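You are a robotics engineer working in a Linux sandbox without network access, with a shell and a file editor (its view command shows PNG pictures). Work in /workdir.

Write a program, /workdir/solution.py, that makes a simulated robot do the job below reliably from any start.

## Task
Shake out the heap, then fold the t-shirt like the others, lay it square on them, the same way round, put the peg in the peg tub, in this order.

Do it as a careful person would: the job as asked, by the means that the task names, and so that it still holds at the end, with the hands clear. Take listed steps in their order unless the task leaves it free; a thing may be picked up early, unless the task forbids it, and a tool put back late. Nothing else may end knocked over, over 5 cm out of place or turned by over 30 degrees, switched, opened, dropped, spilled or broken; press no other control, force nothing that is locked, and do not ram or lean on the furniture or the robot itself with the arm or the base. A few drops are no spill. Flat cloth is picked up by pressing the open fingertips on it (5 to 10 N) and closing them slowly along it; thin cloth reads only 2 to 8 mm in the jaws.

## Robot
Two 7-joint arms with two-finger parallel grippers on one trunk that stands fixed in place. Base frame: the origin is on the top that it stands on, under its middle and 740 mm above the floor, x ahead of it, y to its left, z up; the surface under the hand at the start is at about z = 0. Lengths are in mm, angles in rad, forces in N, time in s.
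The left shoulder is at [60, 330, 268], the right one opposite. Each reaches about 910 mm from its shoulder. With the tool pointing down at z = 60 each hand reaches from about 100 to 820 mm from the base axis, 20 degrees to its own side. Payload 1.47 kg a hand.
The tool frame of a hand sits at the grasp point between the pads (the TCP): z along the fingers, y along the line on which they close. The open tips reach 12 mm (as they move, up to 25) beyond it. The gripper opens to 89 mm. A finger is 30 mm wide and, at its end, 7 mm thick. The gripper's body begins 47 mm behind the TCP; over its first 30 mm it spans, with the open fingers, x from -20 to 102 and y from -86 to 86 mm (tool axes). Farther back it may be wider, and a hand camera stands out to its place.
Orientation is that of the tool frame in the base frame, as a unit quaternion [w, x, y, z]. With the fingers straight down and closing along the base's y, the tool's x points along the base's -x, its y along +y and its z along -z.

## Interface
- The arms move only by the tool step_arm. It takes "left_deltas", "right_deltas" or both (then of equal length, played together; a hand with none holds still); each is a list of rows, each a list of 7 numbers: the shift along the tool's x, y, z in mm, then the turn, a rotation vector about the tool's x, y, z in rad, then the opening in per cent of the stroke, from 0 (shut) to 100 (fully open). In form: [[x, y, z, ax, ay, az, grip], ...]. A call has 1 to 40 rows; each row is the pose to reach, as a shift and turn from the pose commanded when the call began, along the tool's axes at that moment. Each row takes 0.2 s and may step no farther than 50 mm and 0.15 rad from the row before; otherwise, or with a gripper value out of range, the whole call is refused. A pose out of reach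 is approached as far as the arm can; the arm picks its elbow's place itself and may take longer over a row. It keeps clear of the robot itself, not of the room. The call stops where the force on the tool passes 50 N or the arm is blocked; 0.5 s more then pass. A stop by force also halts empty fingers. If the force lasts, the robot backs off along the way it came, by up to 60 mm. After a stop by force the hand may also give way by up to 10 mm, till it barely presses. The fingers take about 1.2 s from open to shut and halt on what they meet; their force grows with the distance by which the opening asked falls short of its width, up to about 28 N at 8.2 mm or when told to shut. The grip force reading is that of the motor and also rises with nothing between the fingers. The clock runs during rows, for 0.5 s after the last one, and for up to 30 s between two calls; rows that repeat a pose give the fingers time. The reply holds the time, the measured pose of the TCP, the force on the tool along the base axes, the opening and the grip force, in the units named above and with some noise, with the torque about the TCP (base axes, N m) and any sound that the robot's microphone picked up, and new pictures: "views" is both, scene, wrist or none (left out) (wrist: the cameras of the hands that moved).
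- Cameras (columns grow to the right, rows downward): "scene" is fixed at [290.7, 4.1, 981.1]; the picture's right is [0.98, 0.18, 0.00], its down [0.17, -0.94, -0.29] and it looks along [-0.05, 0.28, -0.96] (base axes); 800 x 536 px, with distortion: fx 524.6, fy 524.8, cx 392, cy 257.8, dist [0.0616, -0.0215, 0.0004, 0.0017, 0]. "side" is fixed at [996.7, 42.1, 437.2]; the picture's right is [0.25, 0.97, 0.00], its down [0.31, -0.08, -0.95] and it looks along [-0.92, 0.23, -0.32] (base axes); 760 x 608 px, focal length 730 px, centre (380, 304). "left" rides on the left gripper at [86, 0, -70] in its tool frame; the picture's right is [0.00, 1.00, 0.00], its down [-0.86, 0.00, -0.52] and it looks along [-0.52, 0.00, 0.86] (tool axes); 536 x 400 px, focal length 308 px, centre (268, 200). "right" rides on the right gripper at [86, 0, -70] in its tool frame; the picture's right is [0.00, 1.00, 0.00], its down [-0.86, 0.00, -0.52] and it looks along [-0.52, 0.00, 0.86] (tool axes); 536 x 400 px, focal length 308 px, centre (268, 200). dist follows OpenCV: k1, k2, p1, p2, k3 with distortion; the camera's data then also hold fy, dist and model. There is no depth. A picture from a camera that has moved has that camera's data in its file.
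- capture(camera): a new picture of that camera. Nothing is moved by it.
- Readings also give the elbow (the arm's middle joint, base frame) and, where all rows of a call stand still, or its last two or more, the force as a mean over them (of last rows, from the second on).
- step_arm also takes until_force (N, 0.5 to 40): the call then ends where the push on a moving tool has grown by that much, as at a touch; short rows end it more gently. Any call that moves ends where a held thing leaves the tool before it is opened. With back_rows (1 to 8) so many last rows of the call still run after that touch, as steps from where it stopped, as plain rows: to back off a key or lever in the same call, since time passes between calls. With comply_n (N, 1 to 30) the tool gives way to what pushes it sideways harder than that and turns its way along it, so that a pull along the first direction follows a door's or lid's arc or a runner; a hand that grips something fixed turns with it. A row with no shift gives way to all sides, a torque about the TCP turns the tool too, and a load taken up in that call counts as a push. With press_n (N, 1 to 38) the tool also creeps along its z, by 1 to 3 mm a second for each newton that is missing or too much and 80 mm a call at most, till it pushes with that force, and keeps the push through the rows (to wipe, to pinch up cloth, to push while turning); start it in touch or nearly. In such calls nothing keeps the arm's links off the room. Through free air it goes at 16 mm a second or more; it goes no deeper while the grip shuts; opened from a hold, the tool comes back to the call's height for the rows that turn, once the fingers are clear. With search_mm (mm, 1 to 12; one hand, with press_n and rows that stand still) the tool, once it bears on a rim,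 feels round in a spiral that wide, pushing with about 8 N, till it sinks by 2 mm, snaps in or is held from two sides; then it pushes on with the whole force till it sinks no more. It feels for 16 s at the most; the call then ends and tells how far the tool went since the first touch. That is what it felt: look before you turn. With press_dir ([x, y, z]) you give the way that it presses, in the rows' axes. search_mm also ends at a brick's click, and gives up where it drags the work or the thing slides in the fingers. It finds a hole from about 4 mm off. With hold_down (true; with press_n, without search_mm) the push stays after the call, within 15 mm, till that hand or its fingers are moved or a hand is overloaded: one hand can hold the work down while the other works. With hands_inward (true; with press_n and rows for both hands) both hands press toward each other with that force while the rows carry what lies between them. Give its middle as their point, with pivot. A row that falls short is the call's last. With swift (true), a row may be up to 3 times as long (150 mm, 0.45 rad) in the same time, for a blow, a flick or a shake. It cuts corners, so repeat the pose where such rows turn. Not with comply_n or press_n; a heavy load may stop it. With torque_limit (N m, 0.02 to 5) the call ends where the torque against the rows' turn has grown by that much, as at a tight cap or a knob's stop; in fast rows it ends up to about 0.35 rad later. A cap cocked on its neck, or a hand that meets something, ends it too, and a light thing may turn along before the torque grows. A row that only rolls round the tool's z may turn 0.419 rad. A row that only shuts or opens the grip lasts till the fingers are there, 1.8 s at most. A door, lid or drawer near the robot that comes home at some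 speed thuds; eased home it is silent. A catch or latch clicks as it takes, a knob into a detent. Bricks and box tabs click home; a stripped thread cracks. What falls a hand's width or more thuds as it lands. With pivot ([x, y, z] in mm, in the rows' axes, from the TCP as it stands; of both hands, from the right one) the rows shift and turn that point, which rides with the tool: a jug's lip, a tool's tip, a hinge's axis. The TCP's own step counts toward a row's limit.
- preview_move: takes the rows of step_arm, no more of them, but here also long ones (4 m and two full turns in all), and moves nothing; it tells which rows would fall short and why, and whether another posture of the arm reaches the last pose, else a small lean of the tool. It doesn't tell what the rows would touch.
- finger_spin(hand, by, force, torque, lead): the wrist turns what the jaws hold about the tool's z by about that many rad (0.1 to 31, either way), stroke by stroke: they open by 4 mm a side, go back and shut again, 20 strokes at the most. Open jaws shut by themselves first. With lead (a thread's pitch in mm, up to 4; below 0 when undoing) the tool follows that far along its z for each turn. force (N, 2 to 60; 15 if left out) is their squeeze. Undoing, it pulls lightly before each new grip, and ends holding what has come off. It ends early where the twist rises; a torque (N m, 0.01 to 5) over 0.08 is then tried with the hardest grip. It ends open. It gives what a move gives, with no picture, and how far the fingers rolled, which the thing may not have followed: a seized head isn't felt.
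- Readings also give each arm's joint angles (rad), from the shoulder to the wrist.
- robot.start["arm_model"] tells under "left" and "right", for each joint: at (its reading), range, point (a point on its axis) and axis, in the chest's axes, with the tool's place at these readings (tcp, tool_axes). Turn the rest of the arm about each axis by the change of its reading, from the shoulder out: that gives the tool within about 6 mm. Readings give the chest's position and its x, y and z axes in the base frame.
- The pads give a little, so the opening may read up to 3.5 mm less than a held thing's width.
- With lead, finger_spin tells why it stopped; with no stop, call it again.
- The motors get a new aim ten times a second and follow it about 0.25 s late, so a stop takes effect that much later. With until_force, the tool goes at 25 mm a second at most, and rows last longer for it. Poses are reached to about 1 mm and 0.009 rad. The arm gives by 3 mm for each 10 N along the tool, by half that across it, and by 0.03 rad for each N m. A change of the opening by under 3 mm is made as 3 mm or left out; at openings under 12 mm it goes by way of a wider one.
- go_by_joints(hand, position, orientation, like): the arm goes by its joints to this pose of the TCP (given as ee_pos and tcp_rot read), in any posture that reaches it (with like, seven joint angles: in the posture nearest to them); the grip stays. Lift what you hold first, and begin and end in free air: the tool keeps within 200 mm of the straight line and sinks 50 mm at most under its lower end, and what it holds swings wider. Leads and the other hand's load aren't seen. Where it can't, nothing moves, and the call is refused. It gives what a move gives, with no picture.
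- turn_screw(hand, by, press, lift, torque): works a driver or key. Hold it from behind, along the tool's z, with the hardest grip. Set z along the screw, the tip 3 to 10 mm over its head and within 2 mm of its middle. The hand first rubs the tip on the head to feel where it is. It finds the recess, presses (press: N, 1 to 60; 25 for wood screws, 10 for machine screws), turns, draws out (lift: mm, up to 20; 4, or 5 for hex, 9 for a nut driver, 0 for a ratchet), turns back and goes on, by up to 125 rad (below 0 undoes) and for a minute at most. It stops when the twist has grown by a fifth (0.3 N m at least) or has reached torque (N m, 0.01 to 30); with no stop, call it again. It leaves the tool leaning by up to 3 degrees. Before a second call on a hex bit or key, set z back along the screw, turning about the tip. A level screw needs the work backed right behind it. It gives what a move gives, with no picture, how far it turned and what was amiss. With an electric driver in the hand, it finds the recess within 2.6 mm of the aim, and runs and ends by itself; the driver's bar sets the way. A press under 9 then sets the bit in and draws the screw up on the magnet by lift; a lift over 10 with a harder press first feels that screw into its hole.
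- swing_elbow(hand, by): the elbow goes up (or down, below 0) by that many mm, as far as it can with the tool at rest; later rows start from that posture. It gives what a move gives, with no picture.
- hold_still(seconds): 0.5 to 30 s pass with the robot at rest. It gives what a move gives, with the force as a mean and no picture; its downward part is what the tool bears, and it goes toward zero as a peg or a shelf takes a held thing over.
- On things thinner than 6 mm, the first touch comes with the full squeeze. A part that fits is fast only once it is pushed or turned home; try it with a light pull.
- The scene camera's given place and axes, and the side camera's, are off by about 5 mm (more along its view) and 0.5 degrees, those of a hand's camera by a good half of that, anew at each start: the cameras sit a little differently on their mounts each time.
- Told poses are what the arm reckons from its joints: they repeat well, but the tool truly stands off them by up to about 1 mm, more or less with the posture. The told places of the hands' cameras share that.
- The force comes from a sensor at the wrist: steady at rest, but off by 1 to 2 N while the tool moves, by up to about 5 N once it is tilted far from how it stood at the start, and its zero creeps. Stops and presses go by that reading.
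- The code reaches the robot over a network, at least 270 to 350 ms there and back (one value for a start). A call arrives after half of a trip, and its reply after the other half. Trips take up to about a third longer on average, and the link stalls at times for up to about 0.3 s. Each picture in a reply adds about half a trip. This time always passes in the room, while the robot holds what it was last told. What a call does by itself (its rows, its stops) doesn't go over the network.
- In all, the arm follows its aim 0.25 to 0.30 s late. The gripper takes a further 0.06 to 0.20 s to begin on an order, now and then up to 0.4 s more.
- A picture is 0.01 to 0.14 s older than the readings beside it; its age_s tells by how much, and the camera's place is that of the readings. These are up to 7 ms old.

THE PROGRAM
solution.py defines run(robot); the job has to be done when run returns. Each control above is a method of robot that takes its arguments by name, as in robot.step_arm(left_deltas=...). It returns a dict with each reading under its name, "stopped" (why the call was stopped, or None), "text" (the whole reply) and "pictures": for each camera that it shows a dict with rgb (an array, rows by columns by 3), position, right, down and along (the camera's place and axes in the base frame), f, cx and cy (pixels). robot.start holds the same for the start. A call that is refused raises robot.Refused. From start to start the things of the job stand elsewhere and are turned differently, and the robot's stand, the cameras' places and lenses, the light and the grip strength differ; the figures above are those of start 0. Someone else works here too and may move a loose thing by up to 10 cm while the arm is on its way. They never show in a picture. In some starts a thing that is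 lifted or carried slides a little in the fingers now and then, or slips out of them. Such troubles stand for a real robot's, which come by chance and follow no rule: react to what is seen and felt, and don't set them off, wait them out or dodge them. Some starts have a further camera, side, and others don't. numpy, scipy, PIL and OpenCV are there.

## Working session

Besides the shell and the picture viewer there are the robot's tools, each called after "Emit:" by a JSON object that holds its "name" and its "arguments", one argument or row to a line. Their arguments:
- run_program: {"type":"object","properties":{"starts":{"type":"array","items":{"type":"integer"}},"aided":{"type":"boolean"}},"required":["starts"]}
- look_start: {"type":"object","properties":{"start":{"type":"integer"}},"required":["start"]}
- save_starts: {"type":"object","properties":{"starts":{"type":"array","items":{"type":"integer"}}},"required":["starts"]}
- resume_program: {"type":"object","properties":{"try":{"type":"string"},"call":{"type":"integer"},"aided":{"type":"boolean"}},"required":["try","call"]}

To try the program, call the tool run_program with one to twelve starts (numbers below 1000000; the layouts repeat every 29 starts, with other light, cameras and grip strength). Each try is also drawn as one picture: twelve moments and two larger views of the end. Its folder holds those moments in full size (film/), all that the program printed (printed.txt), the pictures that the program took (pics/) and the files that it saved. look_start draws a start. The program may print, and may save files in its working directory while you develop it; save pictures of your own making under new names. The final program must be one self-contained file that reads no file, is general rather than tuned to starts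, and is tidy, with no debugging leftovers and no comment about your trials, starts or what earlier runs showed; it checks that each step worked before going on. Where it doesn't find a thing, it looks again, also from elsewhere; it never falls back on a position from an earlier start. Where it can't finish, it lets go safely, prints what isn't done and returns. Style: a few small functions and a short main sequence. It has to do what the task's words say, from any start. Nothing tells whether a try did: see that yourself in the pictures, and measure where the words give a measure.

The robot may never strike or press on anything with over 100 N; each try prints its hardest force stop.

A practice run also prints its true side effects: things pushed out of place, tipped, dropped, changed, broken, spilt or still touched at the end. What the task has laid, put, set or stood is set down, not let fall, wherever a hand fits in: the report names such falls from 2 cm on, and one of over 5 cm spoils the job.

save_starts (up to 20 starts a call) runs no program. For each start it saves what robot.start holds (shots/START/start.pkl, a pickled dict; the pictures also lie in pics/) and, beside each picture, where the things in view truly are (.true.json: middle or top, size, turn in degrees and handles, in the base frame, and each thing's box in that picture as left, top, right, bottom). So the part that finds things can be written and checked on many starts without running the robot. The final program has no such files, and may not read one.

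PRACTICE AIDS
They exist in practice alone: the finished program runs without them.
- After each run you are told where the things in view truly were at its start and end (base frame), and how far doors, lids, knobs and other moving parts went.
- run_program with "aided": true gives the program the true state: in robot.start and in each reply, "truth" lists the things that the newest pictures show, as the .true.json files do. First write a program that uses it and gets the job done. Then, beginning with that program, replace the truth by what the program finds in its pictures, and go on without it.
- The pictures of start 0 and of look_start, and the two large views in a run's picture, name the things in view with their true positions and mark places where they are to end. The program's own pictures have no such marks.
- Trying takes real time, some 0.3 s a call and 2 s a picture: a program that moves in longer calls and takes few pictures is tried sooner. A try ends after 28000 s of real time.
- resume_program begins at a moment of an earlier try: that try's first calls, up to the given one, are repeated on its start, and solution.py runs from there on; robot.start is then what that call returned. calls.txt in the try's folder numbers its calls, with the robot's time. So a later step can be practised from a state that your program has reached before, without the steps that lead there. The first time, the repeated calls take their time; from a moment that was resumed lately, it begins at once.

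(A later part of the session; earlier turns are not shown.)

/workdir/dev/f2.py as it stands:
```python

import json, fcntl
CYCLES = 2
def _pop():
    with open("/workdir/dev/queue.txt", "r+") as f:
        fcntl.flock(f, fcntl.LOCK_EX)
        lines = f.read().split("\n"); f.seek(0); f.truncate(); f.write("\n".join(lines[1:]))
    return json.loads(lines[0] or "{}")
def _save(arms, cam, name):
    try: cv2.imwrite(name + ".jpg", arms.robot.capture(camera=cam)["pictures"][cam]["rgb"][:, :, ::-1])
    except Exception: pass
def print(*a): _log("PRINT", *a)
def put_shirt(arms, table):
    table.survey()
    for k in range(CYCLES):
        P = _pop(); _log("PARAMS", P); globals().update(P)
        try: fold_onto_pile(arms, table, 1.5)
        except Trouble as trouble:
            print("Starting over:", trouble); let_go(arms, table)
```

Emit:
{"name": "run_program", "arguments": {
  "starts": [5,13,24,28,14,12,21,25],
  "aided": true
}}

```text
start 5: the program crashed; ended at 5 s after 1 calls; force stops 0; side effects: none; picture: runs/026_start5/film.png
truly, at the start (base frame, mm): yellow t-shirt middle [278.0, 72.0, 32.0], its own corners (two of the hem, then the upper outer ends) [[333.0, 108.0, 2.0], [294.0, 93.0, 2.0], [199.0, 121.0, 4.0], [314.0, -20.0, 1.0]], the middle of its top edge [198.0, 27.0, 9.0], 25% lying open; peg middle [372.0, 420.0, 8.0], turned 90.0 degrees; peg tub top [218.0, 358.0, 4.0], turned 102.0 degrees; peg tub middle [218.0, 358.0, 25.0], turned 102.0 degrees
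truly, at the end (base frame, mm): yellow t-shirt middle [278.0, 72.0, 32.0], its own corners (two of the hem, then the upper outer ends) [[333.0, 108.0, 2.0], [294.0, 93.0, 2.0], [199.0, 121.0, 4.0], [314.0, -20.0, 1.0]], the middle of its top edge [198.0, 27.0, 9.0], 25% lying open; peg middle [372.0, 420.0, 8.0], turned 90.0 degrees; peg tub top [218.0, 358.0, 4.0], turned 102.0 degrees; folded teal t-shirt middle [266.0, -261.0, 30.0], turned 126.0 degrees; folded pink t-shirt middle [264.0, -268.0, 10.0], turned 124.0 degrees; peg tub middle [218.0, 358.0, 25.0], turned 102.0 degrees
Traceback (most recent call last):
  File "solution.py", line 946, in run
    try: _run(spy)
         ~~~~^^^^^
  File "solution.py", line 868, in run
    step(arms, table)
    ~~~~^^^^^^^^^^^^^
  File "solution.py", line 886, in put_shirt
    table.survey()
    ~~~~~~~~~~~~^^
  File "solution.py", line 456, in survey
    self.arms.park(OTHER[hand])
    ~~~~~~~~~~~~~~^^^^^^^^^^^^^
  File "solution.py", line 216, in park
    self.travel({h: p for h, p in rest.items() if norm(self.now(h)[:3] - p[:3]) > 20})
    ~~~~~~~~~~~^^^^^^^^^^^^^^^^^^^^^^^^^^^^^^^^^^^^^^^^^^^^^^^^^^^^^^^^^^^^^^^^^^^^^^^
  File "solution.py", line 203, in travel
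    self.reply = self.robot.go_by_joints(hand=hand, position=tcp(p).tolist(), like=posture(hand, p),
                 ~~~~~~~~~~~~~~~~~~~~~~~^^^^^^^^^^^^^^^^^^^^^^^^^^^^^^^^^^^^^^^^^^^^^^^^^^^^^^^^^^^^
  File "solution.py", line 917, in call
    _log(self.n, name[:4], r.get("t"), *[f"{h[0]}{np.round(r[h+'_ee_pos']).astype(int).tolist()} F{r[h+'_force']} w{r[h+'_width']} e{np.round(r[h+'_elbow']).astype(int).tolist()}" for h in hands if h + "_ee_pos" in r], extra or "", s)
    ~~~~^^^^^^^^^^^^^^^^^^^^^^^^^^^^^^^^^^^^^^^^^^^^^^^^^^^^^^^^^^^^^^^^^^^^^^^^^^^^^^^^^^^^^^^^^^^^^^^^^^^^^^^^^^^^^^^^^^^^^^^^^^^^^^^^^^^^^^^^^^^^^^^^^^^^^^^^^^^^^^^^^^^^^^^^^^^^^^^^^^^^^^^^^^^^^^^^^^^^^^^^^^^^^^^^^^^^^^^^^^^^^^^^^^
  File "solution.py", line 897, in _log
    with open("log.txt", "a") as f: print(*a, file=f)
                                    ~~~~~^^^^^^^^^^^^
TypeError: print() got an unexpected keyword argument 'file'

During handling of the above exception, another exception occurred:

Traceback (most recent call last):
  File "solution.py", line 948, in run
    import traceback; _log(traceback.format_exc()); print("CRASH", traceback.format_exc()[-300:])
                      ~~~~^^^^^^^^^^^^^^^^^^^^^^^^
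  File "solution.py", line 897, in _log
    with open("log.txt", "a") as f: print(*a, file=f)
                                    ~~~~~^^^^^^^^^^^^
TypeError: print() got an unexpected keyword argument 'file'

start 13: the program crashed; ended at 6 s after 1 calls; force stops 0; side effects: none; picture: runs/026_start13/film.png
truly, at the start (base frame, mm): yellow t-shirt middle [378.0, 72.0, 32.0], its own corners (two of the hem, then the upper outer ends) [[433.0, 108.0, 2.0], [394.0, 93.0, 2.0], [299.0, 121.0, 4.0], [414.0, -20.0, 1.0]], the middle of its top edge [298.0, 27.0, 9.0], 25% lying open; peg middle [437.0, 373.0, 8.0], turned 50.0 degrees; peg tub top [307.0, 354.0, 4.0], turned 96.0 degrees; peg tub middle [307.0, 354.0, 25.0], turned 96.0 degrees; folded teal t-shirt middle [429.0, -232.0, 30.0], turned 120.0 degrees; folded pink t-shirt middle [425.0, -241.0, 10.0], turned 118.0 degrees
truly, at the end (base frame, mm): yellow t-shirt middle [378.0, 72.0, 32.0], its own corners (two of the hem, then the upper outer ends) [[433.0, 108.0, 2.0], [394.0, 93.0, 2.0], [299.0, 121.0, 4.0], [414.0, -20.0, 1.0]], the middle of its top edge [298.0, 27.0, 9.0], 25% lying open; peg middle [437.0, 373.0, 8.0], turned 50.0 degrees; peg tub top [307.0, 354.0, 4.0], turned 96.0 degrees; folded teal t-shirt middle [429.0, -232.0, 30.0], turned 120.0 degrees; folded pink t-shirt middle [425.0, -241.0, 10.0], turned 118.0 degrees; peg tub middle [307.0, 354.0, 25.0], turned 96.0 degrees
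Traceback (most recent call last):
  File "solution.py", line 946, in run
    try: _run(spy)
         ~~~~^^^^^
  File "solution.py", line 868, in run
    step(arms, table)
    ~~~~^^^^^^^^^^^^^
  File "solution.py", line 886, in put_shirt
    table.survey()
    ~~~~~~~~~~~~^^
  File "solution.py", line 456, in survey
    self.arms.park(OTHER[hand])
    ~~~~~~~~~~~~~~^^^^^^^^^^^^^
  File "solution.py", line 216, in park
    self.travel({h: p for h, p in rest.items() if norm(self.now(h)[:3] - p[:3]) > 20})
    ~~~~~~~~~~~^^^^^^^^^^^^^^^^^^^^^^^^^^^^^^^^^^^^^^^^^^^^^^^^^^^^^^^^^^^^^^^^^^^^^^^
  File "solution.py", line 203, in travel
    self.reply = self.robot.go_by_joints(hand=hand, position=tcp(p).tolist(), like=posture(hand, p),
                 ~~~~~~~~~~~~~~~~~~~~~~~^^^^^^^^^^^^^^^^^^^^^^^^^^^^^^^^^^^^^^^^^^^^^^^^^^^^^^^^^^^^
  File "solution.py", line 917, in call
    _log(self.n, name[:4], r.get("t"), *[f"{h[0]}{np.round(r[h+'_ee_pos']).astype(int).tolist()} F{r[h+'_force']} w{r[h+'_width']} e{np.round(r[h+'_elbow']).astype(int).tolist()}" for h in hands if h + "_ee_pos" in r], extra or "", s)
    ~~~~^^^^^^^^^^^^^^^^^^^^^^^^^^^^^^^^^^^^^^^^^^^^^^^^^^^^^^^^^^^^^^^^^^^^^^^^^^^^^^^^^^^^^^^^^^^^^^^^^^^^^^^^^^^^^^^^^^^^^^^^^^^^^^^^^^^^^^^^^^^^^^^^^^^^^^^^^^^^^^^^^^^^^^^^^^^^^^^^^^^^^^^^^^^^^^^^^^^^^^^^^^^^^^^^^^^^^^^^^^^^^^^^^^
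  File "solution.py", line 897, in _log
    with open("log.txt", "a") as f: print(*a, file=f)
                                    ~~~~~^^^^^^^^^^^^
TypeError: print() got an unexpected keyword argument 'file'

During handling of the above exception, another exception occurred:

Traceback (most recent call last):
  File "solution.py", line 948, in run
    import traceback; _log(traceback.format_exc()); print("CRASH", traceback.format_exc()[-300:])
                      ~~~~^^^^^^^^^^^^^^^^^^^^^^^^
  File "solution.py", line 897, in _log
    with open("log.txt", "a") as f: print(*a, file=f)
                                    ~~~~~^^^^^^^^^^^^
TypeError: print() got an unexpected keyword argument 'file'

start 24: the program crashed; ended at 5 s after 1 calls; force stops 0; side effects: none; picture: runs/026_start24/film.png
truly, at the start (base frame, mm): yellow t-shirt middle [278.0, 72.0, 32.0], its own corners (two of the hem, then the upper outer ends) [[333.0, 108.0, 2.0], [294.0, 93.0, 2.0], [199.0, 121.0, 4.0], [314.0, -20.0, 1.0]], the middle of its top edge [198.0, 27.0, 9.0], 25% lying open; peg middle [403.0, 395.0, 8.0], turned -109.0 degrees; peg tub top [248.0, 384.0, 4.0], turned 73.0 degrees; peg tub middle [248.0, 384.0, 25.0], turned 73.0 degrees; folded teal t-shirt middle [323.0, -229.0, 30.0], turned 81.0 degrees
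truly, at the end (base frame, mm): yellow t-shirt middle [278.0, 72.0, 32.0], its own corners (two of the hem, then the upper outer ends) [[333.0, 108.0, 2.0], [294.0, 93.0, 2.0], [199.0, 121.0, 4.0], [314.0, -20.0, 1.0]], the middle of its top edge [198.0, 27.0, 9.0], 25% lying open; peg middle [403.0, 395.0, 8.0], turned -109.0 degrees; peg tub top [248.0, 384.0, 4.0], turned 73.0 degrees; folded teal t-shirt middle [323.0, -229.0, 30.0], turned 81.0 degrees; peg tub middle [248.0, 384.0, 25.0], turned 73.0 degrees; folded pink t-shirt middle [315.0, -223.0, 10.0], turned 79.0 degrees
Traceback (most recent call last):
  File "solution.py", line 946, in run
    try: _run(spy)
         ~~~~^^^^^
  File "solution.py", line 868, in run
    step(arms, table)
    ~~~~^^^^^^^^^^^^^
  File "solution.py", line 886, in put_shirt
    table.survey()
    ~~~~~~~~~~~~^^
  File "solution.py", line 456, in survey
    self.arms.park(OTHER[hand])
    ~~~~~~~~~~~~~~^^^^^^^^^^^^^
  File "solution.py", line 216, in park
    self.travel({h: p for h, p in rest.items() if norm(self.now(h)[:3] - p[:3]) > 20})
    ~~~~~~~~~~~^^^^^^^^^^^^^^^^^^^^^^^^^^^^^^^^^^^^^^^^^^^^^^^^^^^^^^^^^^^^^^^^^^^^^^^
  File "solution.py", line 203, in travel
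    self.reply = self.robot.go_by_joints(hand=hand, position=tcp(p).tolist(), like=posture(hand, p),
                 ~~~~~~~~~~~~~~~~~~~~~~~^^^^^^^^^^^^^^^^^^^^^^^^^^^^^^^^^^^^^^^^^^^^^^^^^^^^^^^^^^^^
  File "solution.py", line 917, in call
    _log(self.n, name[:4], r.get("t"), *[f"{h[0]}{np.round(r[h+'_ee_pos']).astype(int).tolist()} F{r[h+'_force']} w{r[h+'_width']} e{np.round(r[h+'_elbow']).astype(int).tolist()}" for h in hands if h + "_ee_pos" in r], extra or "", s)
    ~~~~^^^^^^^^^^^^^^^^^^^^^^^^^^^^^^^^^^^^^^^^^^^^^^^^^^^^^^^^^^^^^^^^^^^^^^^^^^^^^^^^^^^^^^^^^^^^^^^^^^^^^^^^^^^^^^^^^^^^^^^^^^^^^^^^^^^^^^^^^^^^^^^^^^^^^^^^^^^^^^^^^^^^^^^^^^^^^^^^^^^^^^^^^^^^^^^^^^^^^^^^^^^^^^^^^^^^^^^^^^^^^^^^^^
  File "solution.py", line 897, in _log
    with open("log.txt", "a") as f: print(*a, file=f)
                                    ~~~~~^^^^^^^^^^^^
TypeError: print() got an unexpected keyword argument 'file'

During handling of the above exception, another exception occurred:

Traceback (most recent call last):
  File "solution.py", line 948, in run
    import traceback; _log(traceback.format_exc()); print("CRASH", traceback.format_exc()[-300:])
                      ~~~~^^^^^^^^^^^^^^^^^^^^^^^^
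  File "solution.py", line 897, in _log
    with open("log.txt", "a") as f: print(*a, file=f)
                                    ~~~~~^^^^^^^^^^^^
TypeError: print() got an unexpected keyword argument 'file'

start 28: the program crashed; ended at 5 s after 1 calls; force stops 0; side effects: none; picture: runs/026_start28/film.png
truly, at the start (base frame, mm): yellow t-shirt middle [328.0, 122.0, 32.0], its own corners (two of the hem, then the upper outer ends) [[383.0, 158.0, 2.0], [344.0, 143.0, 2.0], [249.0, 171.0, 4.0], [364.0, 30.0, 1.0]], the middle of its top edge [248.0, 77.0, 9.0], 25% lying open; peg middle [426.0, 432.0, 8.0], turned 92.0 degrees; peg tub top [258.0, 468.0, 4.0], turned 74.0 degrees; peg tub middle [258.0, 468.0, 25.0], turned 74.0 degrees; folded teal t-shirt middle [418.0, -164.0, 30.0], turned 102.0 degrees; folded pink t-shirt middle [409.0, -175.0, 10.0], turned 99.0 degrees
truly, at the end (base frame, mm): yellow t-shirt middle [328.0, 122.0, 32.0], its own corners (two of the hem, then the upper outer ends) [[383.0, 158.0, 2.0], [344.0, 143.0, 2.0], [249.0, 171.0, 4.0], [364.0, 30.0, 1.0]], the middle of its top edge [248.0, 77.0, 9.0], 25% lying open; peg middle [426.0, 432.0, 8.0], turned 92.0 degrees; peg tub top [258.0, 468.0, 4.0], turned 74.0 degrees; peg tub middle [258.0, 468.0, 25.0], turned 74.0 degrees; folded teal t-shirt middle [418.0, -164.0, 30.0], turned 102.0 degrees; folded pink t-shirt middle [409.0, -175.0, 10.0], turned 99.0 degrees
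Traceback (most recent call last):
  File "solution.py", line 946, in run
    try: _run(spy)
         ~~~~^^^^^
  File "solution.py", line 868, in run
    step(arms, table)
    ~~~~^^^^^^^^^^^^^
  File "solution.py", line 886, in put_shirt
    table.survey()
    ~~~~~~~~~~~~^^
  File "solution.py", line 456, in survey
    self.arms.park(OTHER[hand])
    ~~~~~~~~~~~~~~^^^^^^^^^^^^^
  File "solution.py", line 216, in park
    self.travel({h: p for h, p in rest.items() if norm(self.now(h)[:3] - p[:3]) > 20})
    ~~~~~~~~~~~^^^^^^^^^^^^^^^^^^^^^^^^^^^^^^^^^^^^^^^^^^^^^^^^^^^^^^^^^^^^^^^^^^^^^^^
  File "solution.py", line 203, in travel
    self.reply = self.robot.go_by_joints(hand=hand, position=tcp(p).tolist(), like=posture(hand, p),
                 ~~~~~~~~~~~~~~~~~~~~~~~^^^^^^^^^^^^^^^^^^^^^^^^^^^^^^^^^^^^^^^^^^^^^^^^^^^^^^^^^^^^
  File "solution.py", line 917, in call
    _log(self.n, name[:4], r.get("t"), *[f"{h[0]}{np.round(r[h+'_ee_pos']).astype(int).tolist()} F{r[h+'_force']} w{r[h+'_width']} e{np.round(r[h+'_elbow']).astype(int).tolist()}" for h in hands if h + "_ee_pos" in r], extra or "", s)
    ~~~~^^^^^^^^^^^^^^^^^^^^^^^^^^^^^^^^^^^^^^^^^^^^^^^^^^^^^^^^^^^^^^^^^^^^^^^^^^^^^^^^^^^^^^^^^^^^^^^^^^^^^^^^^^^^^^^^^^^^^^^^^^^^^^^^^^^^^^^^^^^^^^^^^^^^^^^^^^^^^^^^^^^^^^^^^^^^^^^^^^^^^^^^^^^^^^^^^^^^^^^^^^^^^^^^^^^^^^^^^^^^^^^^^^
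  File "solution.py", line 897, in _log
    with open("log.txt", "a") as f: print(*a, file=f)
                                    ~~~~~^^^^^^^^^^^^
TypeError: print() got an unexpected keyword argument 'file'

During handling of the above exception, another exception occurred:

Traceback (most recent call last):
  File "solution.py", line 948, in run
    import traceback; _log(traceback.format_exc()); print("CRASH", traceback.format_exc()[-300:])
                      ~~~~^^^^^^^^^^^^^^^^^^^^^^^^
  File "solution.py", line 897, in _log
    with open("log.txt", "a") as f: print(*a, file=f)
                                    ~~~~~^^^^^^^^^^^^
TypeError: print() got an unexpected keyword argument 'file'

start 14: the program crashed; ended at 5 s after 1 calls; force stops 0; side effects: none; picture: runs/026_start14/film.png
truly, at the start (base frame, mm): yellow t-shirt middle [342.0, 98.0, 32.0], its own corners (two of the hem, then the upper outer ends) [[287.0, 62.0, 2.0], [326.0, 77.0, 2.0], [421.0, 48.0, 4.0], [306.0, 190.0, 1.0]], the middle of its top edge [422.0, 143.0, 9.0], 25% lying open; peg middle [412.0, 419.0, 8.0], turned -132.0 degrees; peg tub top [260.0, 503.0, 4.0], turned 74.0 degrees; peg tub middle [260.0, 503.0, 25.0], turned 74.0 degrees; folded teal t-shirt middle [325.0, -233.0, 30.0], turned 62.0 degrees; folded pink t-shirt middle [317.0, -232.0, 10.0], turned 59.0 degrees
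truly, at the end (base frame, mm): yellow t-shirt middle [342.0, 98.0, 32.0], its own corners (two of the hem, then the upper outer ends) [[287.0, 62.0, 2.0], [326.0, 77.0, 2.0], [421.0, 48.0, 4.0], [306.0, 190.0, 1.0]], the middle of its top edge [422.0, 143.0, 9.0], 25% lying open; peg middle [412.0, 419.0, 8.0], turned -132.0 degrees; peg tub top [260.0, 503.0, 4.0], turned 74.0 degrees; peg tub middle [260.0, 503.0, 25.0], turned 74.0 degrees; folded teal t-shirt middle [325.0, -233.0, 30.0], turned 62.0 degrees; folded pink t-shirt middle [317.0, -232.0, 10.0], turned 59.0 degrees
Traceback (most recent call last):
  File "solution.py", line 946, in run
    try: _run(spy)
         ~~~~^^^^^
  File "solution.py", line 868, in run
    step(arms, table)
    ~~~~^^^^^^^^^^^^^
  File "solution.py", line 886, in put_shirt
    table.survey()
    ~~~~~~~~~~~~^^
  File "solution.py", line 456, in survey
    self.arms.park(OTHER[hand])
    ~~~~~~~~~~~~~~^^^^^^^^^^^^^
  File "solution.py", line 216, in park
    self.travel({h: p for h, p in rest.items() if norm(self.now(h)[:3] - p[:3]) > 20})
    ~~~~~~~~~~~^^^^^^^^^^^^^^^^^^^^^^^^^^^^^^^^^^^^^^^^^^^^^^^^^^^^^^^^^^^^^^^^^^^^^^^
  File "solution.py", line 203, in travel
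    self.reply = self.robot.go_by_joints(hand=hand, position=tcp(p).tolist(), like=posture(hand, p),
                 ~~~~~~~~~~~~~~~~~~~~~~~^^^^^^^^^^^^^^^^^^^^^^^^^^^^^^^^^^^^^^^^^^^^^^^^^^^^^^^^^^^^
  File "solution.py", line 917, in call
    _log(self.n, name[:4], r.get("t"), *[f"{h[0]}{np.round(r[h+'_ee_pos']).astype(int).tolist()} F{r[h+'_force']} w{r[h+'_width']} e{np.round(r[h+'_elbow']).astype(int).tolist()}" for h in hands if h + "_ee_pos" in r], extra or "", s)
    ~~~~^^^^^^^^^^^^^^^^^^^^^^^^^^^^^^^^^^^^^^^^^^^^^^^^^^^^^^^^^^^^^^^^^^^^^^^^^^^^^^^^^^^^^^^^^^^^^^^^^^^^^^^^^^^^^^^^^^^^^^^^^^^^^^^^^^^^^^^^^^^^^^^^^^^^^^^^^^^^^^^^^^^^^^^^^^^^^^^^^^^^^^^^^^^^^^^^^^^^^^^^^^^^^^^^^^^^^^^^^^^^^^^^^^
  File "solution.py", line 897, in _log
    with open("log.txt", "a") as f: print(*a, file=f)
                                    ~~~~~^^^^^^^^^^^^
TypeError: print() got an unexpected keyword argument 'file'

During handling of the above exception, another exception occurred:

Traceback (most recent call last):
  File "solution.py", line 948, in run
    import traceback; _log(traceback.format_exc()); print("CRASH", traceback.format_exc()[-300:])
                      ~~~~^^^^^^^^^^^^^^^^^^^^^^^^
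  File "solution.py", line 897, in _log
    with open("log.txt", "a") as f: print(*a, file=f)
                                    ~~~~~^^^^^^^^^^^^
TypeError: print() got an unexpected keyword argument 'file'

start 12: the program crashed; ended at 5 s after 1 calls; force stops 0; side effects: none; picture: runs/026_start12/film.png
truly, at the start (base frame, mm): yellow t-shirt middle [428.0, 22.0, 32.0], its own corners (two of the hem, then the upper outer ends) [[483.0, 58.0, 2.0], [444.0, 43.0, 2.0], [349.0, 71.0, 4.0], [464.0, -70.0, 1.0]], the middle of its top edge [348.0, -23.0, 9.0], 25% lying open; peg middle [557.0, 339.0, 8.0], turned -150.0 degrees; peg tub top [431.0, 300.0, 4.0], turned 75.0 degrees; peg tub middle [431.0, 300.0, 25.0], turned 75.0 degrees; washing basket middle [197.0, 538.0, 38.0], turned -11.0 degrees
truly, at the end (base frame, mm): yellow t-shirt middle [428.0, 22.0, 32.0], its own corners (two of the hem, then the upper outer ends) [[483.0, 58.0, 2.0], [444.0, 43.0, 2.0], [349.0, 71.0, 4.0], [464.0, -70.0, 1.0]], the middle of its top edge [348.0, -23.0, 9.0], 25% lying open; peg middle [557.0, 339.0, 8.0], turned -150.0 degrees; peg tub top [431.0, 300.0, 4.0], turned 75.0 degrees; folded teal t-shirt middle [489.0, -303.0, 30.0], turned 113.0 degrees; folded pink t-shirt middle [483.0, -315.0, 10.0], turned 110.0 degrees; peg tub middle [431.0, 300.0, 25.0], turned 75.0 degrees; washing basket middle [197.0, 538.0, 38.0], turned -11.0 degrees
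Traceback (most recent call last):
  File "solution.py", line 946, in run
    try: _run(spy)
         ~~~~^^^^^
  File "solution.py", line 868, in run
    step(arms, table)
    ~~~~^^^^^^^^^^^^^
  File "solution.py", line 886, in put_shirt
    table.survey()
    ~~~~~~~~~~~~^^
  File "solution.py", line 456, in survey
    self.arms.park(OTHER[hand])
    ~~~~~~~~~~~~~~^^^^^^^^^^^^^
  File "solution.py", line 216, in park
    self.travel({h: p for h, p in rest.items() if norm(self.now(h)[:3] - p[:3]) > 20})
    ~~~~~~~~~~~^^^^^^^^^^^^^^^^^^^^^^^^^^^^^^^^^^^^^^^^^^^^^^^^^^^^^^^^^^^^^^^^^^^^^^^
  File "solution.py", line 203, in travel
    self.reply = self.robot.go_by_joints(hand=hand, position=tcp(p).tolist(), like=posture(hand, p),
                 ~~~~~~~~~~~~~~~~~~~~~~~^^^^^^^^^^^^^^^^^^^^^^^^^^^^^^^^^^^^^^^^^^^^^^^^^^^^^^^^^^^^
  File "solution.py", line 917, in call
    _log(self.n, name[:4], r.get("t"), *[f"{h[0]}{np.round(r[h+'_ee_pos']).astype(int).tolist()} F{r[h+'_force']} w{r[h+'_width']} e{np.round(r[h+'_elbow']).astype(int).tolist()}" for h in hands if h + "_ee_pos" in r], extra or "", s)
    ~~~~^^^^^^^^^^^^^^^^^^^^^^^^^^^^^^^^^^^^^^^^^^^^^^^^^^^^^^^^^^^^^^^^^^^^^^^^^^^^^^^^^^^^^^^^^^^^^^^^^^^^^^^^^^^^^^^^^^^^^^^^^^^^^^^^^^^^^^^^^^^^^^^^^^^^^^^^^^^^^^^^^^^^^^^^^^^^^^^^^^^^^^^^^^^^^^^^^^^^^^^^^^^^^^^^^^^^^^^^^^^^^^^^^^
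  File "solution.py", line 897, in _log
    with open("log.txt", "a") as f: print(*a, file=f)
                                    ~~~~~^^^^^^^^^^^^
TypeError: print() got an unexpected keyword argument 'file'

During handling of the above exception, another exception occurred:

Traceback (most recent call last):
  File "solution.py", line 948, in run
    import traceback; _log(traceback.format_exc()); print("CRASH", traceback.format_exc()[-300:])
                      ~~~~^^^^^^^^^^^^^^^^^^^^^^^^
  File "solution.py", line 897, in _log
    with open("log.txt", "a") as f: print(*a, file=f)
                                    ~~~~~^^^^^^^^^^^^
TypeError: print() got an unexpected keyword argument 'file'

start 21: the program crashed; ended at 5 s after 1 calls; force stops 0; side effects: none; picture: runs/026_start21/film.png
truly, at the start (base frame, mm): yellow t-shirt middle [278.0, 72.0, 32.0], its own corners (two of the hem, then the upper outer ends) [[333.0, 108.0, 2.0], [294.0, 93.0, 2.0], [199.0, 121.0, 4.0], [314.0, -20.0, 1.0]], the middle of its top edge [198.0, 27.0, 9.0], 25% lying open; peg middle [362.0, 404.0, 8.0], turned -114.0 degrees; peg tub top [227.0, 394.0, 4.0], turned 107.0 degrees; peg tub middle [227.0, 394.0, 25.0], turned 107.0 degrees; folded teal t-shirt middle [335.0, -255.0, 30.0], turned 76.0 degrees; folded pink t-shirt middle [327.0, -248.0, 10.0], turned 73.0 degrees
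truly, at the end (base frame, mm): yellow t-shirt middle [278.0, 72.0, 32.0], its own corners (two of the hem, then the upper outer ends) [[333.0, 108.0, 2.0], [294.0, 93.0, 2.0], [199.0, 121.0, 4.0], [314.0, -20.0, 1.0]], the middle of its top edge [198.0, 27.0, 9.0], 25% lying open; peg middle [362.0, 404.0, 8.0], turned -114.0 degrees; peg tub top [227.0, 394.0, 4.0], turned 107.0 degrees; folded teal t-shirt middle [335.0, -255.0, 30.0], turned 76.0 degrees; folded pink t-shirt middle [327.0, -248.0, 10.0], turned 73.0 degrees; peg tub middle [227.0, 394.0, 25.0], turned 107.0 degrees
Traceback (most recent call last):
  File "solution.py", line 946, in run
    try: _run(spy)
         ~~~~^^^^^
  File "solution.py", line 868, in run
    step(arms, table)
    ~~~~^^^^^^^^^^^^^
  File "solution.py", line 886, in put_shirt
    table.survey()
    ~~~~~~~~~~~~^^
  File "solution.py", line 456, in survey
    self.arms.park(OTHER[hand])
    ~~~~~~~~~~~~~~^^^^^^^^^^^^^
  File "solution.py", line 216, in park
    self.travel({h: p for h, p in rest.items() if norm(self.now(h)[:3] - p[:3]) > 20})
    ~~~~~~~~~~~^^^^^^^^^^^^^^^^^^^^^^^^^^^^^^^^^^^^^^^^^^^^^^^^^^^^^^^^^^^^^^^^^^^^^^^
  File "solution.py", line 203, in travel
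    self.reply = self.robot.go_by_joints(hand=hand, position=tcp(p).tolist(), like=posture(hand, p),
                 ~~~~~~~~~~~~~~~~~~~~~~~^^^^^^^^^^^^^^^^^^^^^^^^^^^^^^^^^^^^^^^^^^^^^^^^^^^^^^^^^^^^
  File "solution.py", line 917, in call
    _log(self.n, name[:4], r.get("t"), *[f"{h[0]}{np.round(r[h+'_ee_pos']).astype(int).tolist()} F{r[h+'_force']} w{r[h+'_width']} e{np.round(r[h+'_elbow']).astype(int).tolist()}" for h in hands if h + "_ee_pos" in r], extra or "", s)
    ~~~~^^^^^^^^^^^^^^^^^^^^^^^^^^^^^^^^^^^^^^^^^^^^^^^^^^^^^^^^^^^^^^^^^^^^^^^^^^^^^^^^^^^^^^^^^^^^^^^^^^^^^^^^^^^^^^^^^^^^^^^^^^^^^^^^^^^^^^^^^^^^^^^^^^^^^^^^^^^^^^^^^^^^^^^^^^^^^^^^^^^^^^^^^^^^^^^^^^^^^^^^^^^^^^^^^^^^^^^^^^^^^^^^^^
  File "solution.py", line 897, in _log
    with open("log.txt", "a") as f: print(*a, file=f)
                                    ~~~~~^^^^^^^^^^^^
TypeError: print() got an unexpected keyword argument 'file'

During handling of the above exception, another exception occurred:

Traceback (most recent call last):
  File "solution.py", line 948, in run
    import traceback; _log(traceback.format_exc()); print("CRASH", traceback.format_exc()[-300:])
                      ~~~~^^^^^^^^^^^^^^^^^^^^^^^^
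  File "solution.py", line 897, in _log
    with open("log.txt", "a") as f: print(*a, file=f)
                                    ~~~~~^^^^^^^^^^^^
TypeError: print() got an unexpected keyword argument 'file'

start 25: the program crashed; ended at 5 s after 1 calls; force stops 0; side effects: none; picture: runs/026_start25/film.png
truly, at the start (base frame, mm): yellow t-shirt middle [278.0, 72.0, 32.0], its own corners (two of the hem, then the upper outer ends) [[333.0, 108.0, 2.0], [294.0, 93.0, 2.0], [199.0, 121.0, 4.0], [314.0, -20.0, 1.0]], the middle of its top edge [198.0, 27.0, 9.0], 25% lying open; peg middle [385.0, 389.0, 8.0], turned 146.0 degrees; peg tub top [246.0, 387.0, 4.0], turned 57.0 degrees; peg tub middle [246.0, 387.0, 25.0], turned 57.0 degrees; folded teal t-shirt middle [348.0, -254.0, 30.0], turned 67.0 degrees; folded pink t-shirt middle [340.0, -250.0, 10.0], turned 64.0 degrees
truly, at the end (base frame, mm): yellow t-shirt middle [278.0, 72.0, 32.0], its own corners (two of the hem, then the upper outer ends) [[333.0, 108.0, 2.0], [294.0, 93.0, 2.0], [199.0, 121.0, 4.0], [314.0, -20.0, 1.0]], the middle of its top edge [198.0, 27.0, 9.0], 25% lying open; peg middle [385.0, 389.0, 8.0], turned 146.0 degrees; peg tub top [246.0, 387.0, 4.0], turned 57.0 degrees; folded teal t-shirt middle [348.0, -254.0, 30.0], turned 67.0 degrees; folded pink t-shirt middle [340.0, -250.0, 10.0], turned 64.0 degrees; peg tub middle [246.0, 387.0, 25.0], turned 57.0 degrees
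Traceback (most recent call last):
  File "solution.py", line 946, in run
    try: _run(spy)
         ~~~~^^^^^
  File "solution.py", line 868, in run
    step(arms, table)
    ~~~~^^^^^^^^^^^^^
  File "solution.py", line 886, in put_shirt
    table.survey()
    ~~~~~~~~~~~~^^
  File "solution.py", line 456, in survey
    self.arms.park(OTHER[hand])
    ~~~~~~~~~~~~~~^^^^^^^^^^^^^
  File "solution.py", line 216, in park
    self.travel({h: p for h, p in rest.items() if norm(self.now(h)[:3] - p[:3]) > 20})
    ~~~~~~~~~~~^^^^^^^^^^^^^^^^^^^^^^^^^^^^^^^^^^^^^^^^^^^^^^^^^^^^^^^^^^^^^^^^^^^^^^^
  File "solution.py", line 203, in travel
    self.reply = self.robot.go_by_joints(hand=hand, position=tcp(p).tolist(), like=posture(hand, p),
                 ~~~~~~~~~~~~~~~~~~~~~~~^^^^^^^^^^^^^^^^^^^^^^^^^^^^^^^^^^^^^^^^^^^^^^^^^^^^^^^^^^^^
  File "solution.py", line 917, in call
    _log(self.n, name[:4], r.get("t"), *[f"{h[0]}{np.round(r[h+'_ee_pos']).astype(int).tolist()} F{r[h+'_force']} w{r[h+'_width']} e{np.round(r[h+'_elbow']).astype(int).tolist()}" for h in hands if h + "_ee_pos" in r], extra or "", s)
    ~~~~^^^^^^^^^^^^^^^^^^^^^^^^^^^^^^^^^^^^^^^^^^^^^^^^^^^^^^^^^^^^^^^^^^^^^^^^^^^^^^^^^^^^^^^^^^^^^^^^^^^^^^^^^^^^^^^^^^^^^^^^^^^^^^^^^^^^^^^^^^^^^^^^^^^^^^^^^^^^^^^^^^^^^^^^^^^^^^^^^^^^^^^^^^^^^^^^^^^^^^^^^^^^^^^^^^^^^^^^^^^^^^^^^^
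  File "solution.py", line 897, in _log
    with open("log.txt", "a") as f: print(*a, file=f)
                                    ~~~~~^^^^^^^^^^^^
TypeError: print() got an unexpected keyword argument 'file'

During handling of the above exception, another exception occurred:

Traceback (most recent call last):
  File "solution.py", line 948, in run
    import traceback; _log(traceback.format_exc()); print("CRASH", traceback.format_exc()[-300:])
                      ~~~~^^^^^^^^^^^^^^^^^^^^^^^^
  File "solution.py", line 897, in _log
    with open("log.txt", "a") as f: print(*a, file=f)
                                    ~~~~~^^^^^^^^^^^^
TypeError: print() got an unexpected keyword argument 'file'
```

```bash
cd /workdir && cat build.sh && cat dev/dbg.py && cat dev/f2.py && cat queue.txt | head -20 && wc -l src/*.py
```

```text
#!/bin/sh
cd /workdir
if [ "$1" = final ]; then cat src/motion.py src/vision.py src/job.py > solution.py
else cat src/motion.py src/vision.py src/job.py $1 dev/dbg.py > solution.py; fi
python3 -c "import solution" && wc -l solution.py


import time as _time
_LOG = []
def _log(*a):
    with open("log.txt", "a") as f: print(*a, file=f)
class Spy:
    def __init__(self, robot):
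        self._r, self.start, self.Refused, self.t0, self.n = robot, robot.start, robot.Refused, _time.time(), 0
    def __getattr__(self, name):
        f = getattr(self._r, name)
        def call(*a, **k):
            try:
                r = f(*a, **k)
            except self.Refused as e:
                _log("REFUSED", name, e); raise
            if name == "preview_move":
                _log("PREVIEW", r["text"][:400].replace("\n", " | ")); return r
            self.n += 1
            if name == "capture":
                _log(self.n, "capture", k); return r
            extra = [l[:200] for l in r.get("text", "").split("\n") if not l.startswith(("t:", "left_", "right_", "chest", "left joints", "right joints"))]
            s = [t for t in r.get("truth", None) or [] if "yellow" in t["name"]]
            s = f"{np.array(s[0]['own_corners']).astype(int).tolist()} open {s[0]['lies_open']} top {s[0]['top_z']}" if s else ""
            hands = [h for h in HANDS if h + "_deltas" in k] or HANDS
            _log(self.n, name[:4], r.get("t"), *[f"{h[0]}{np.round(r[h+'_ee_pos']).astype(int).tolist()} F{r[h+'_force']} w{r[h+'_width']} e{np.round(r[h+'_elbow']).astype(int).tolist()}" for h in hands if h + "_ee_pos" in r], extra or "", s)
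            return r
        return call
def _show(v):
    if isinstance(v, Frame): return f"F({v.origin[0]:.0f},{v.origin[1]:.0f},{np.degrees(v.angle):.0f})"
    if isinstance(v, np.ndarray): return f"mask{area(v):.0f}" if v.ndim == 2 and v.shape[0] > 100 else str(np.round(v, 1).tolist())[:120]
    if isinstance(v, (tuple, list)): return "(" + ",".join(map(_show, v[:6])) + ")"
    if isinstance(v, (float, np.floating)): return f"{v:.2f}"
    return "" if isinstance(v, (Arms, Table, Sight)) else str(v)[:60]
def _traced(f):
    def g(*a, **k):
        _log(">>", f.__name__, _show(a))
        try: r = f(*a, **k)
        except Trouble as e:
            _log("!!", f.__name__, e); raise
        _log("<<", f.__name__, _show(r)); return r
    return g
def _told(f):
    def g(*a, **k):
        r = f(*a, **k); _log("==", f.__name__, _show(r)); return r
    return g
for _n in "spread choose_tips fold_in fold_sides fold_in_half stack slide flip_onto drag_up put_peg carry_peg let_go shake_out bring_clear fold_onto_pile".split():
    if _n in globals(): globals()[_n] = _traced(globals()[_n])
for _n in "find_hem is_flat front_is_up folded_shirt rectangle body_frame untidiness".split():
    if _n in globals(): globals()[_n] = _told(globals()[_n])
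Table.place_for = _told(Table.place_for)
_run = run
def run(robot):
    spy = Spy(robot)
    try: _run(spy)
    except Exception:
        import traceback; _log(traceback.format_exc()); print("CRASH", traceback.format_exc()[-300:])
    try: spy.capture(camera="side")
    except Exception: pass

import json, fcntl
CYCLES = 2
def _pop():
    with open("/workdir/dev/queue.txt", "r+") as f:
        lines = f.read().split("\n"); f.seek(0); f.truncate(); f.write("\n".join(lines[1:]))
    return json.loads(lines[0] or "{}")
def _save(arms, cam, name):
    try: cv2.imwrite(name + ".jpg", arms.robot.capture(camera=cam)["pictures"][cam]["rgb"][:, :, ::-1])
    except Exception: pass
def print(*a): _log("PRINT", *a)
def put_shirt(arms, table):
    table.survey()
    for k in range(CYCLES):
        P = _pop(); _log("PARAMS", P); globals().update(P)
        try: fold_onto_pile(arms, table, 1.5)
        except Trouble as trouble:
            print("Starting over:", trouble); let_go(arms, table)
  445 src/job.py
  250 src/motion.py
  177 src/vision.py
  872 totalcat: queue.txt: No such file or directory
```

```bash
cd /workdir && cat src/motion.py
```

```text
from contextlib import suppress

import cv2
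import numpy as np
from scipy import ndimage
from scipy.spatial.transform import Rotation

HANDS = ("left", "right")
SIDE = {"left": 1, "right": -1}
OTHER = {"left": "right", "right": "left"}
SHOULDER = {"left": np.array([60.0, 330.0]), "right": np.array([60.0, -330.0])}
TIP = 25.0                        # shut fingertips reach this far beyond the TCP
WRIST = 247.0                     # from the TCP back to the wrist's centre
CAMERA = np.array([86.0, 0.0, -70.0])
VIEW_LEAN = 0.33                  # at this lean, what is under the camera shows clear of the fingers
WRIST_GAP = 150.0                 # least distance between the two wrists
ROLL_RANGE = 2.8                  # usable wrist roll to either side of the arm's plane

BODY_WIDTH, BODY_LENGTH, SLEEVE_SPAN = 248.0, 338.0, 375.0      # the shirt, lying flat
FOLDED = np.array([174.0, 160.0])                               # length and width of a folded one
PILE_HEIGHT = 40.0


class Trouble(Exception):
    """A step did not work out."""


# ---------------------------------------------------------------- geometry

def unit(angle):
    return np.array([np.cos(angle), np.sin(angle)])


def angle_of(v):
    return float(np.arctan2(v[1], v[0]))


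def norm(v):
    return np.linalg.norm(v, axis=-1)


def wrap(angle, period=2 * np.pi):
    return (angle + period / 2) % period - period / 2


class Frame:
    """A place on the table with a direction: coordinates are (along it, to its left)."""

    def __init__(self, origin, angle):
        self.origin, self.angle = np.array(origin, float), angle
        self.axes = np.array([unit(angle), unit(angle + np.pi / 2)])

    def world(self, local):
        return self.origin + np.asarray(local, float) @ self.axes

    def local(self, xy):
        return (xy - self.origin) @ self.axes.T

    def moved(self, local):
        return Frame(self.world(local), self.angle)

    def turned(self, angle):
        return Frame(self.origin, self.angle + angle)


def pose(xy, z, heading, grip, lean=(0.0, 0.0)):
    """A hand's state: fingertips' place, direction of the tool's x, way the wrist tips, opening."""
    return np.array([xy[0], xy[1], z, heading, lean[0], lean[1], grip], float)


def rotation(p):
    return Rotation.from_rotvec([-p[5], p[4], 0]) * Rotation.from_euler("xz", [np.pi, p[3]])


def tcp(p):
    return p[:3] - rotation(p).apply([0, 0, TIP])


def changed(p, shift=(0, 0, 0), grip=None):
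    q = p.copy()
    q[:3] += shift
    q[6] = p[6] if grip is None else grip
    return q


def wrist_offset(hand, p):
    """From the shoulder to the wrist, seen from above."""
    return p[:2] + (WRIST + TIP) * p[4:6] * np.sinc(norm(p[4:6]) / np.pi) - SHOULDER[hand]


def reach_range(z):
    """How near to and far from its shoulder a wrist may be; any nearer, the elbow swings out behind."""
    return np.interp(z, [25, 100, 170], [230, 280, 305]), 70 + np.sqrt(620 ** 2 - z ** 2)


def strain(hand, p):
    """Zero for a pose that the arm takes with ease, else about the millimetres that it is out."""
    out = wrist_offset(hand, p)
    near, far = reach_range(p[2])
    roll = abs(p[3] - angle_of(out))
    crowded = max(260 - norm(p[:2] - SHOULDER[OTHER[hand]]), 0)
    return max(near - norm(out), norm(out) - far, 0) + 200 * max(roll - ROLL_RANGE, 0) + crowded


def fitted(hand, p):
    """The pose with the lean and the roll that the arm needs to get there."""
    q, out = p.copy(), wrist_offset(hand, p)
    plane = angle_of(out)
    q[4:6] += unit(plane) * (np.clip(norm(out), *reach_range(p[2])) - norm(out)) / WRIST
    q[3] = np.clip(q[3], plane - ROLL_RANGE, plane + ROLL_RANGE)
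    return q


def fitted_together(poses):
    """Poses for one hand or both, leaning the wrists apart where they would meet."""
    poses = {h: fitted(h, p) for h, p in poses.items()}
    for _ in range(3 * (len(poses) - 1)):
        gap = np.subtract(*[SHOULDER[h] + wrist_offset(h, poses[h]) for h in HANDS])
        push = np.append(np.zeros(4), [*unit(angle_of(gap)), 0]) * max(WRIST_GAP - norm(gap), 0) / (2 * WRIST)
        poses = {h: fitted(h, p + SIDE[h] * push) for h, p in poses.items()}
    return poses


def posture(hand, p):
    """Rough joint angles for a pose, with the elbow in the upright plane through shoulder and wrist."""
    plane = angle_of(wrist_offset(hand, p))
    return [-SIDE[hand] * plane, 0.0, 0.0, 2.0, 0.0, 1.4, float(SIDE[hand] * (p[3] - plane))]


def view_pose(xy, height, heading, offset=(0.0, 0.0)):
    """The pose that puts the hand's camera at xy + offset and shows xy clear of the fingers."""
    u = unit(heading)
    p = pose((0, 0), 0, heading, 100, (np.arctan(u @ offset / height) - VIEW_LEAN) * u)
    p[:3] = np.append(xy + offset, height) + rotation(p).apply([0, 0, TIP] - CAMERA)
    return p


# ---------------------------------------------------------------- arms

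class Arms:
    """Moves the hands along waypoints given in the base frame."""

    def __init__(self, robot):
        self.robot, self.reply = robot, robot.start
        self.grip = {h: 100.0 if self.width(h) > 12 else 0.0 for h in HANDS}

    def width(self, hand):
        return self.reply[hand + "_width"]

    def measured(self, hand):
        w, x, y, z = self.reply[hand + "_tcp_rot"]
        return np.array(self.reply[hand + "_ee_pos"], float), Rotation.from_quat([x, y, z, w])

    def now(self, hand):
        place, turn = self.measured(hand)
        up = -turn.apply([0, 0, 1])
        tip = place - TIP * up
        p = pose(tip, tip[2], 0, self.grip[hand], unit(angle_of(up)) * np.arccos(np.clip(up[2], -1, 1)))
        heading = angle_of((Rotation.from_rotvec([p[5], -p[4], 0]) * turn).apply([1, 0, 0]))
        rough = angle_of(wrist_offset(hand, p)) + SIDE[hand] * self.reply[hand + "_joint angles"][6]
        p[3] = rough + wrap(heading - rough)
        return p

    def rows(self, hand, path):
        place, turn = self.measured(hand)
        back = turn.inv()
        return [[*back.apply(tcp(p) - place).tolist(), *(back * rotation(p)).as_rotvec().tolist(), float(p[6])]
                for p in path]

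    def play(self, paths, **options):
        """Runs one pose a row; tells whether the hands got to the end."""
        for first in range(0, len(next(iter(paths.values()))), 40):
            part = {h: path[first:first + 40] for h, path in paths.items()}
            self.reply = self.robot.step_arm(**{h + "_deltas": self.rows(h, p) for h, p in part.items()},
                                             views="none", **options)
            self.grip.update({h: p[-1][6] for h, p in part.items()})
            if self.reply["stopped"] or "out of reach" in self.reply["text"]:
                return False
        return True

    def move(self, ways, step=42.0, rest=0, **options):
        """Goes through each hand's waypoints, the hands in step with each other."""
        paths = {h: [self.now(h)] for h in ways}
        for goals in zip(*ways.values()):
            lines = np.linspace([paths[h][-1] for h in ways], goals, 21)
            fine = np.stack([lines[0]] + [list(fitted_together(dict(zip(ways, ps))).values()) for ps in lines[1:]], 1)
            change = np.diff(fine, axis=1)
            cost = np.maximum(norm(change[..., :3]) / step, norm(change[..., 3:6]) / 0.13).max(axis=0)
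            spent = np.append(0, np.cumsum(cost + 1e-6))
            marks = np.linspace(0, spent[-1], int(spent[-1]) + 2)[1:]
            for h, line, goal in zip(ways, fine, goals):
                paths[h] += [np.append([np.interp(m, spent, c) for c in line.T[:6]], goal[6]) for m in marks]
        return self.play({h: path[1:] + path[-1:] * rest for h, path in paths.items()}, **options)

    def go(self, ways, **options):
        if not self.move(ways, **options):
            raise Trouble(self.reply["stopped"] or "a pose is out of reach")

    def travel(self, poses):
        """Goes through free air by the joints, since straight moves let the elbows drift aside."""
        for hand, p in sorted(fitted_together(poses).items(), key=lambda item: SIDE[item[0]] * self.now(item[0])[1]):
            with suppress(self.robot.Refused):
                self.reply = self.robot.go_by_joints(hand=hand, position=tcp(p).tolist(), like=posture(hand, p),
                                                     orientation=np.roll(rotation(p).as_quat(), 1).tolist())
        if poses:
            self.move({h: [p] for h, p in poses.items()}, rest=2)

    def can_reach(self, ways):
        steps = [fitted_together(dict(zip(ways, goals))) for goals in zip(*ways.values())]
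        rows = {h + "_deltas": self.rows(h, [step[h] for step in steps]) for h in ways}
        text = self.robot.preview_move(**rows)["text"]
        return "short by" not in text

    def park(self, *hands):
        rest = {h: pose((410, SIDE[h] * 380), 290, SIDE[h] * np.pi / 2, 100) for h in hands}
        self.travel({h: p for h, p in rest.items() if norm(self.now(h)[:3] - p[:3]) > 20})

    def choose(self, ways, cost=lambda way: 0):
        """The hand and the way that are easiest to take; the other hand makes room."""
        def effort(hand, way):
            p = now[hand]
            travel = 0.04 * norm(way[0][:2] - p[:2]) + 8 * (abs(way[0][3] - p[3]) + abs(way[-1][3] - way[0][3]))
            return max(strain(hand, q) for q in way) + travel + cost(way)
        now = {h: self.now(h) for h in HANDS}
        hand, way = min(((h, way) for h in HANDS for way in ways), key=lambda option: effort(*option))
        self.park(OTHER[hand])
        return hand, way

    def pinch(self, poses, thickness=0.0):
        """Presses the open fingertips on the cloth and closes them slowly; tells whether all hold some."""
        self.travel({h: changed(p, (0, 0, 160)) for h, p in poses.items()})
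        self.go({h: [changed(p, (0, 0, z + thickness)) for z in (100, 60)] for h, p in poses.items()})
        self.move({h: [changed(p, (0, 0, 6 + thickness))] for h, p in poses.items()}, step=12, until_force=10)
        if max(self.now(h)[2] for h in poses) > 28 + thickness:
            raise Trouble("something is in the way of a hand")
        opening = max(p[6] for p in poses.values())
        grips = [opening] * 3 + list(np.arange(opening - 7, 14, -7)) + [0, 0]
        self.play({h: [changed(self.now(h), grip=g) for g in grips] for h in poses}, press_n=7)
        return self.holding(*poses)

    def holding(self, *hands):
        return all(self.grip[h] == 0 and self.width(h) > 0.8 for h in hands)

    def release(self, *hands, opening=30, sweep=(0, 0, 0)):
        """Opens the fingers a little, strokes the cloth's end flat by sweep and takes the hands up."""
        def way(p):
            swept = changed(p, sweep)
            out = changed(swept, rotation(p).apply([0, 0, -50]))
            return [p, p, swept, out, changed(out, (0, 0, 80))]
        self.move({h: way(changed(self.now(h), grip=opening)) for h in hands}, step=25)
```

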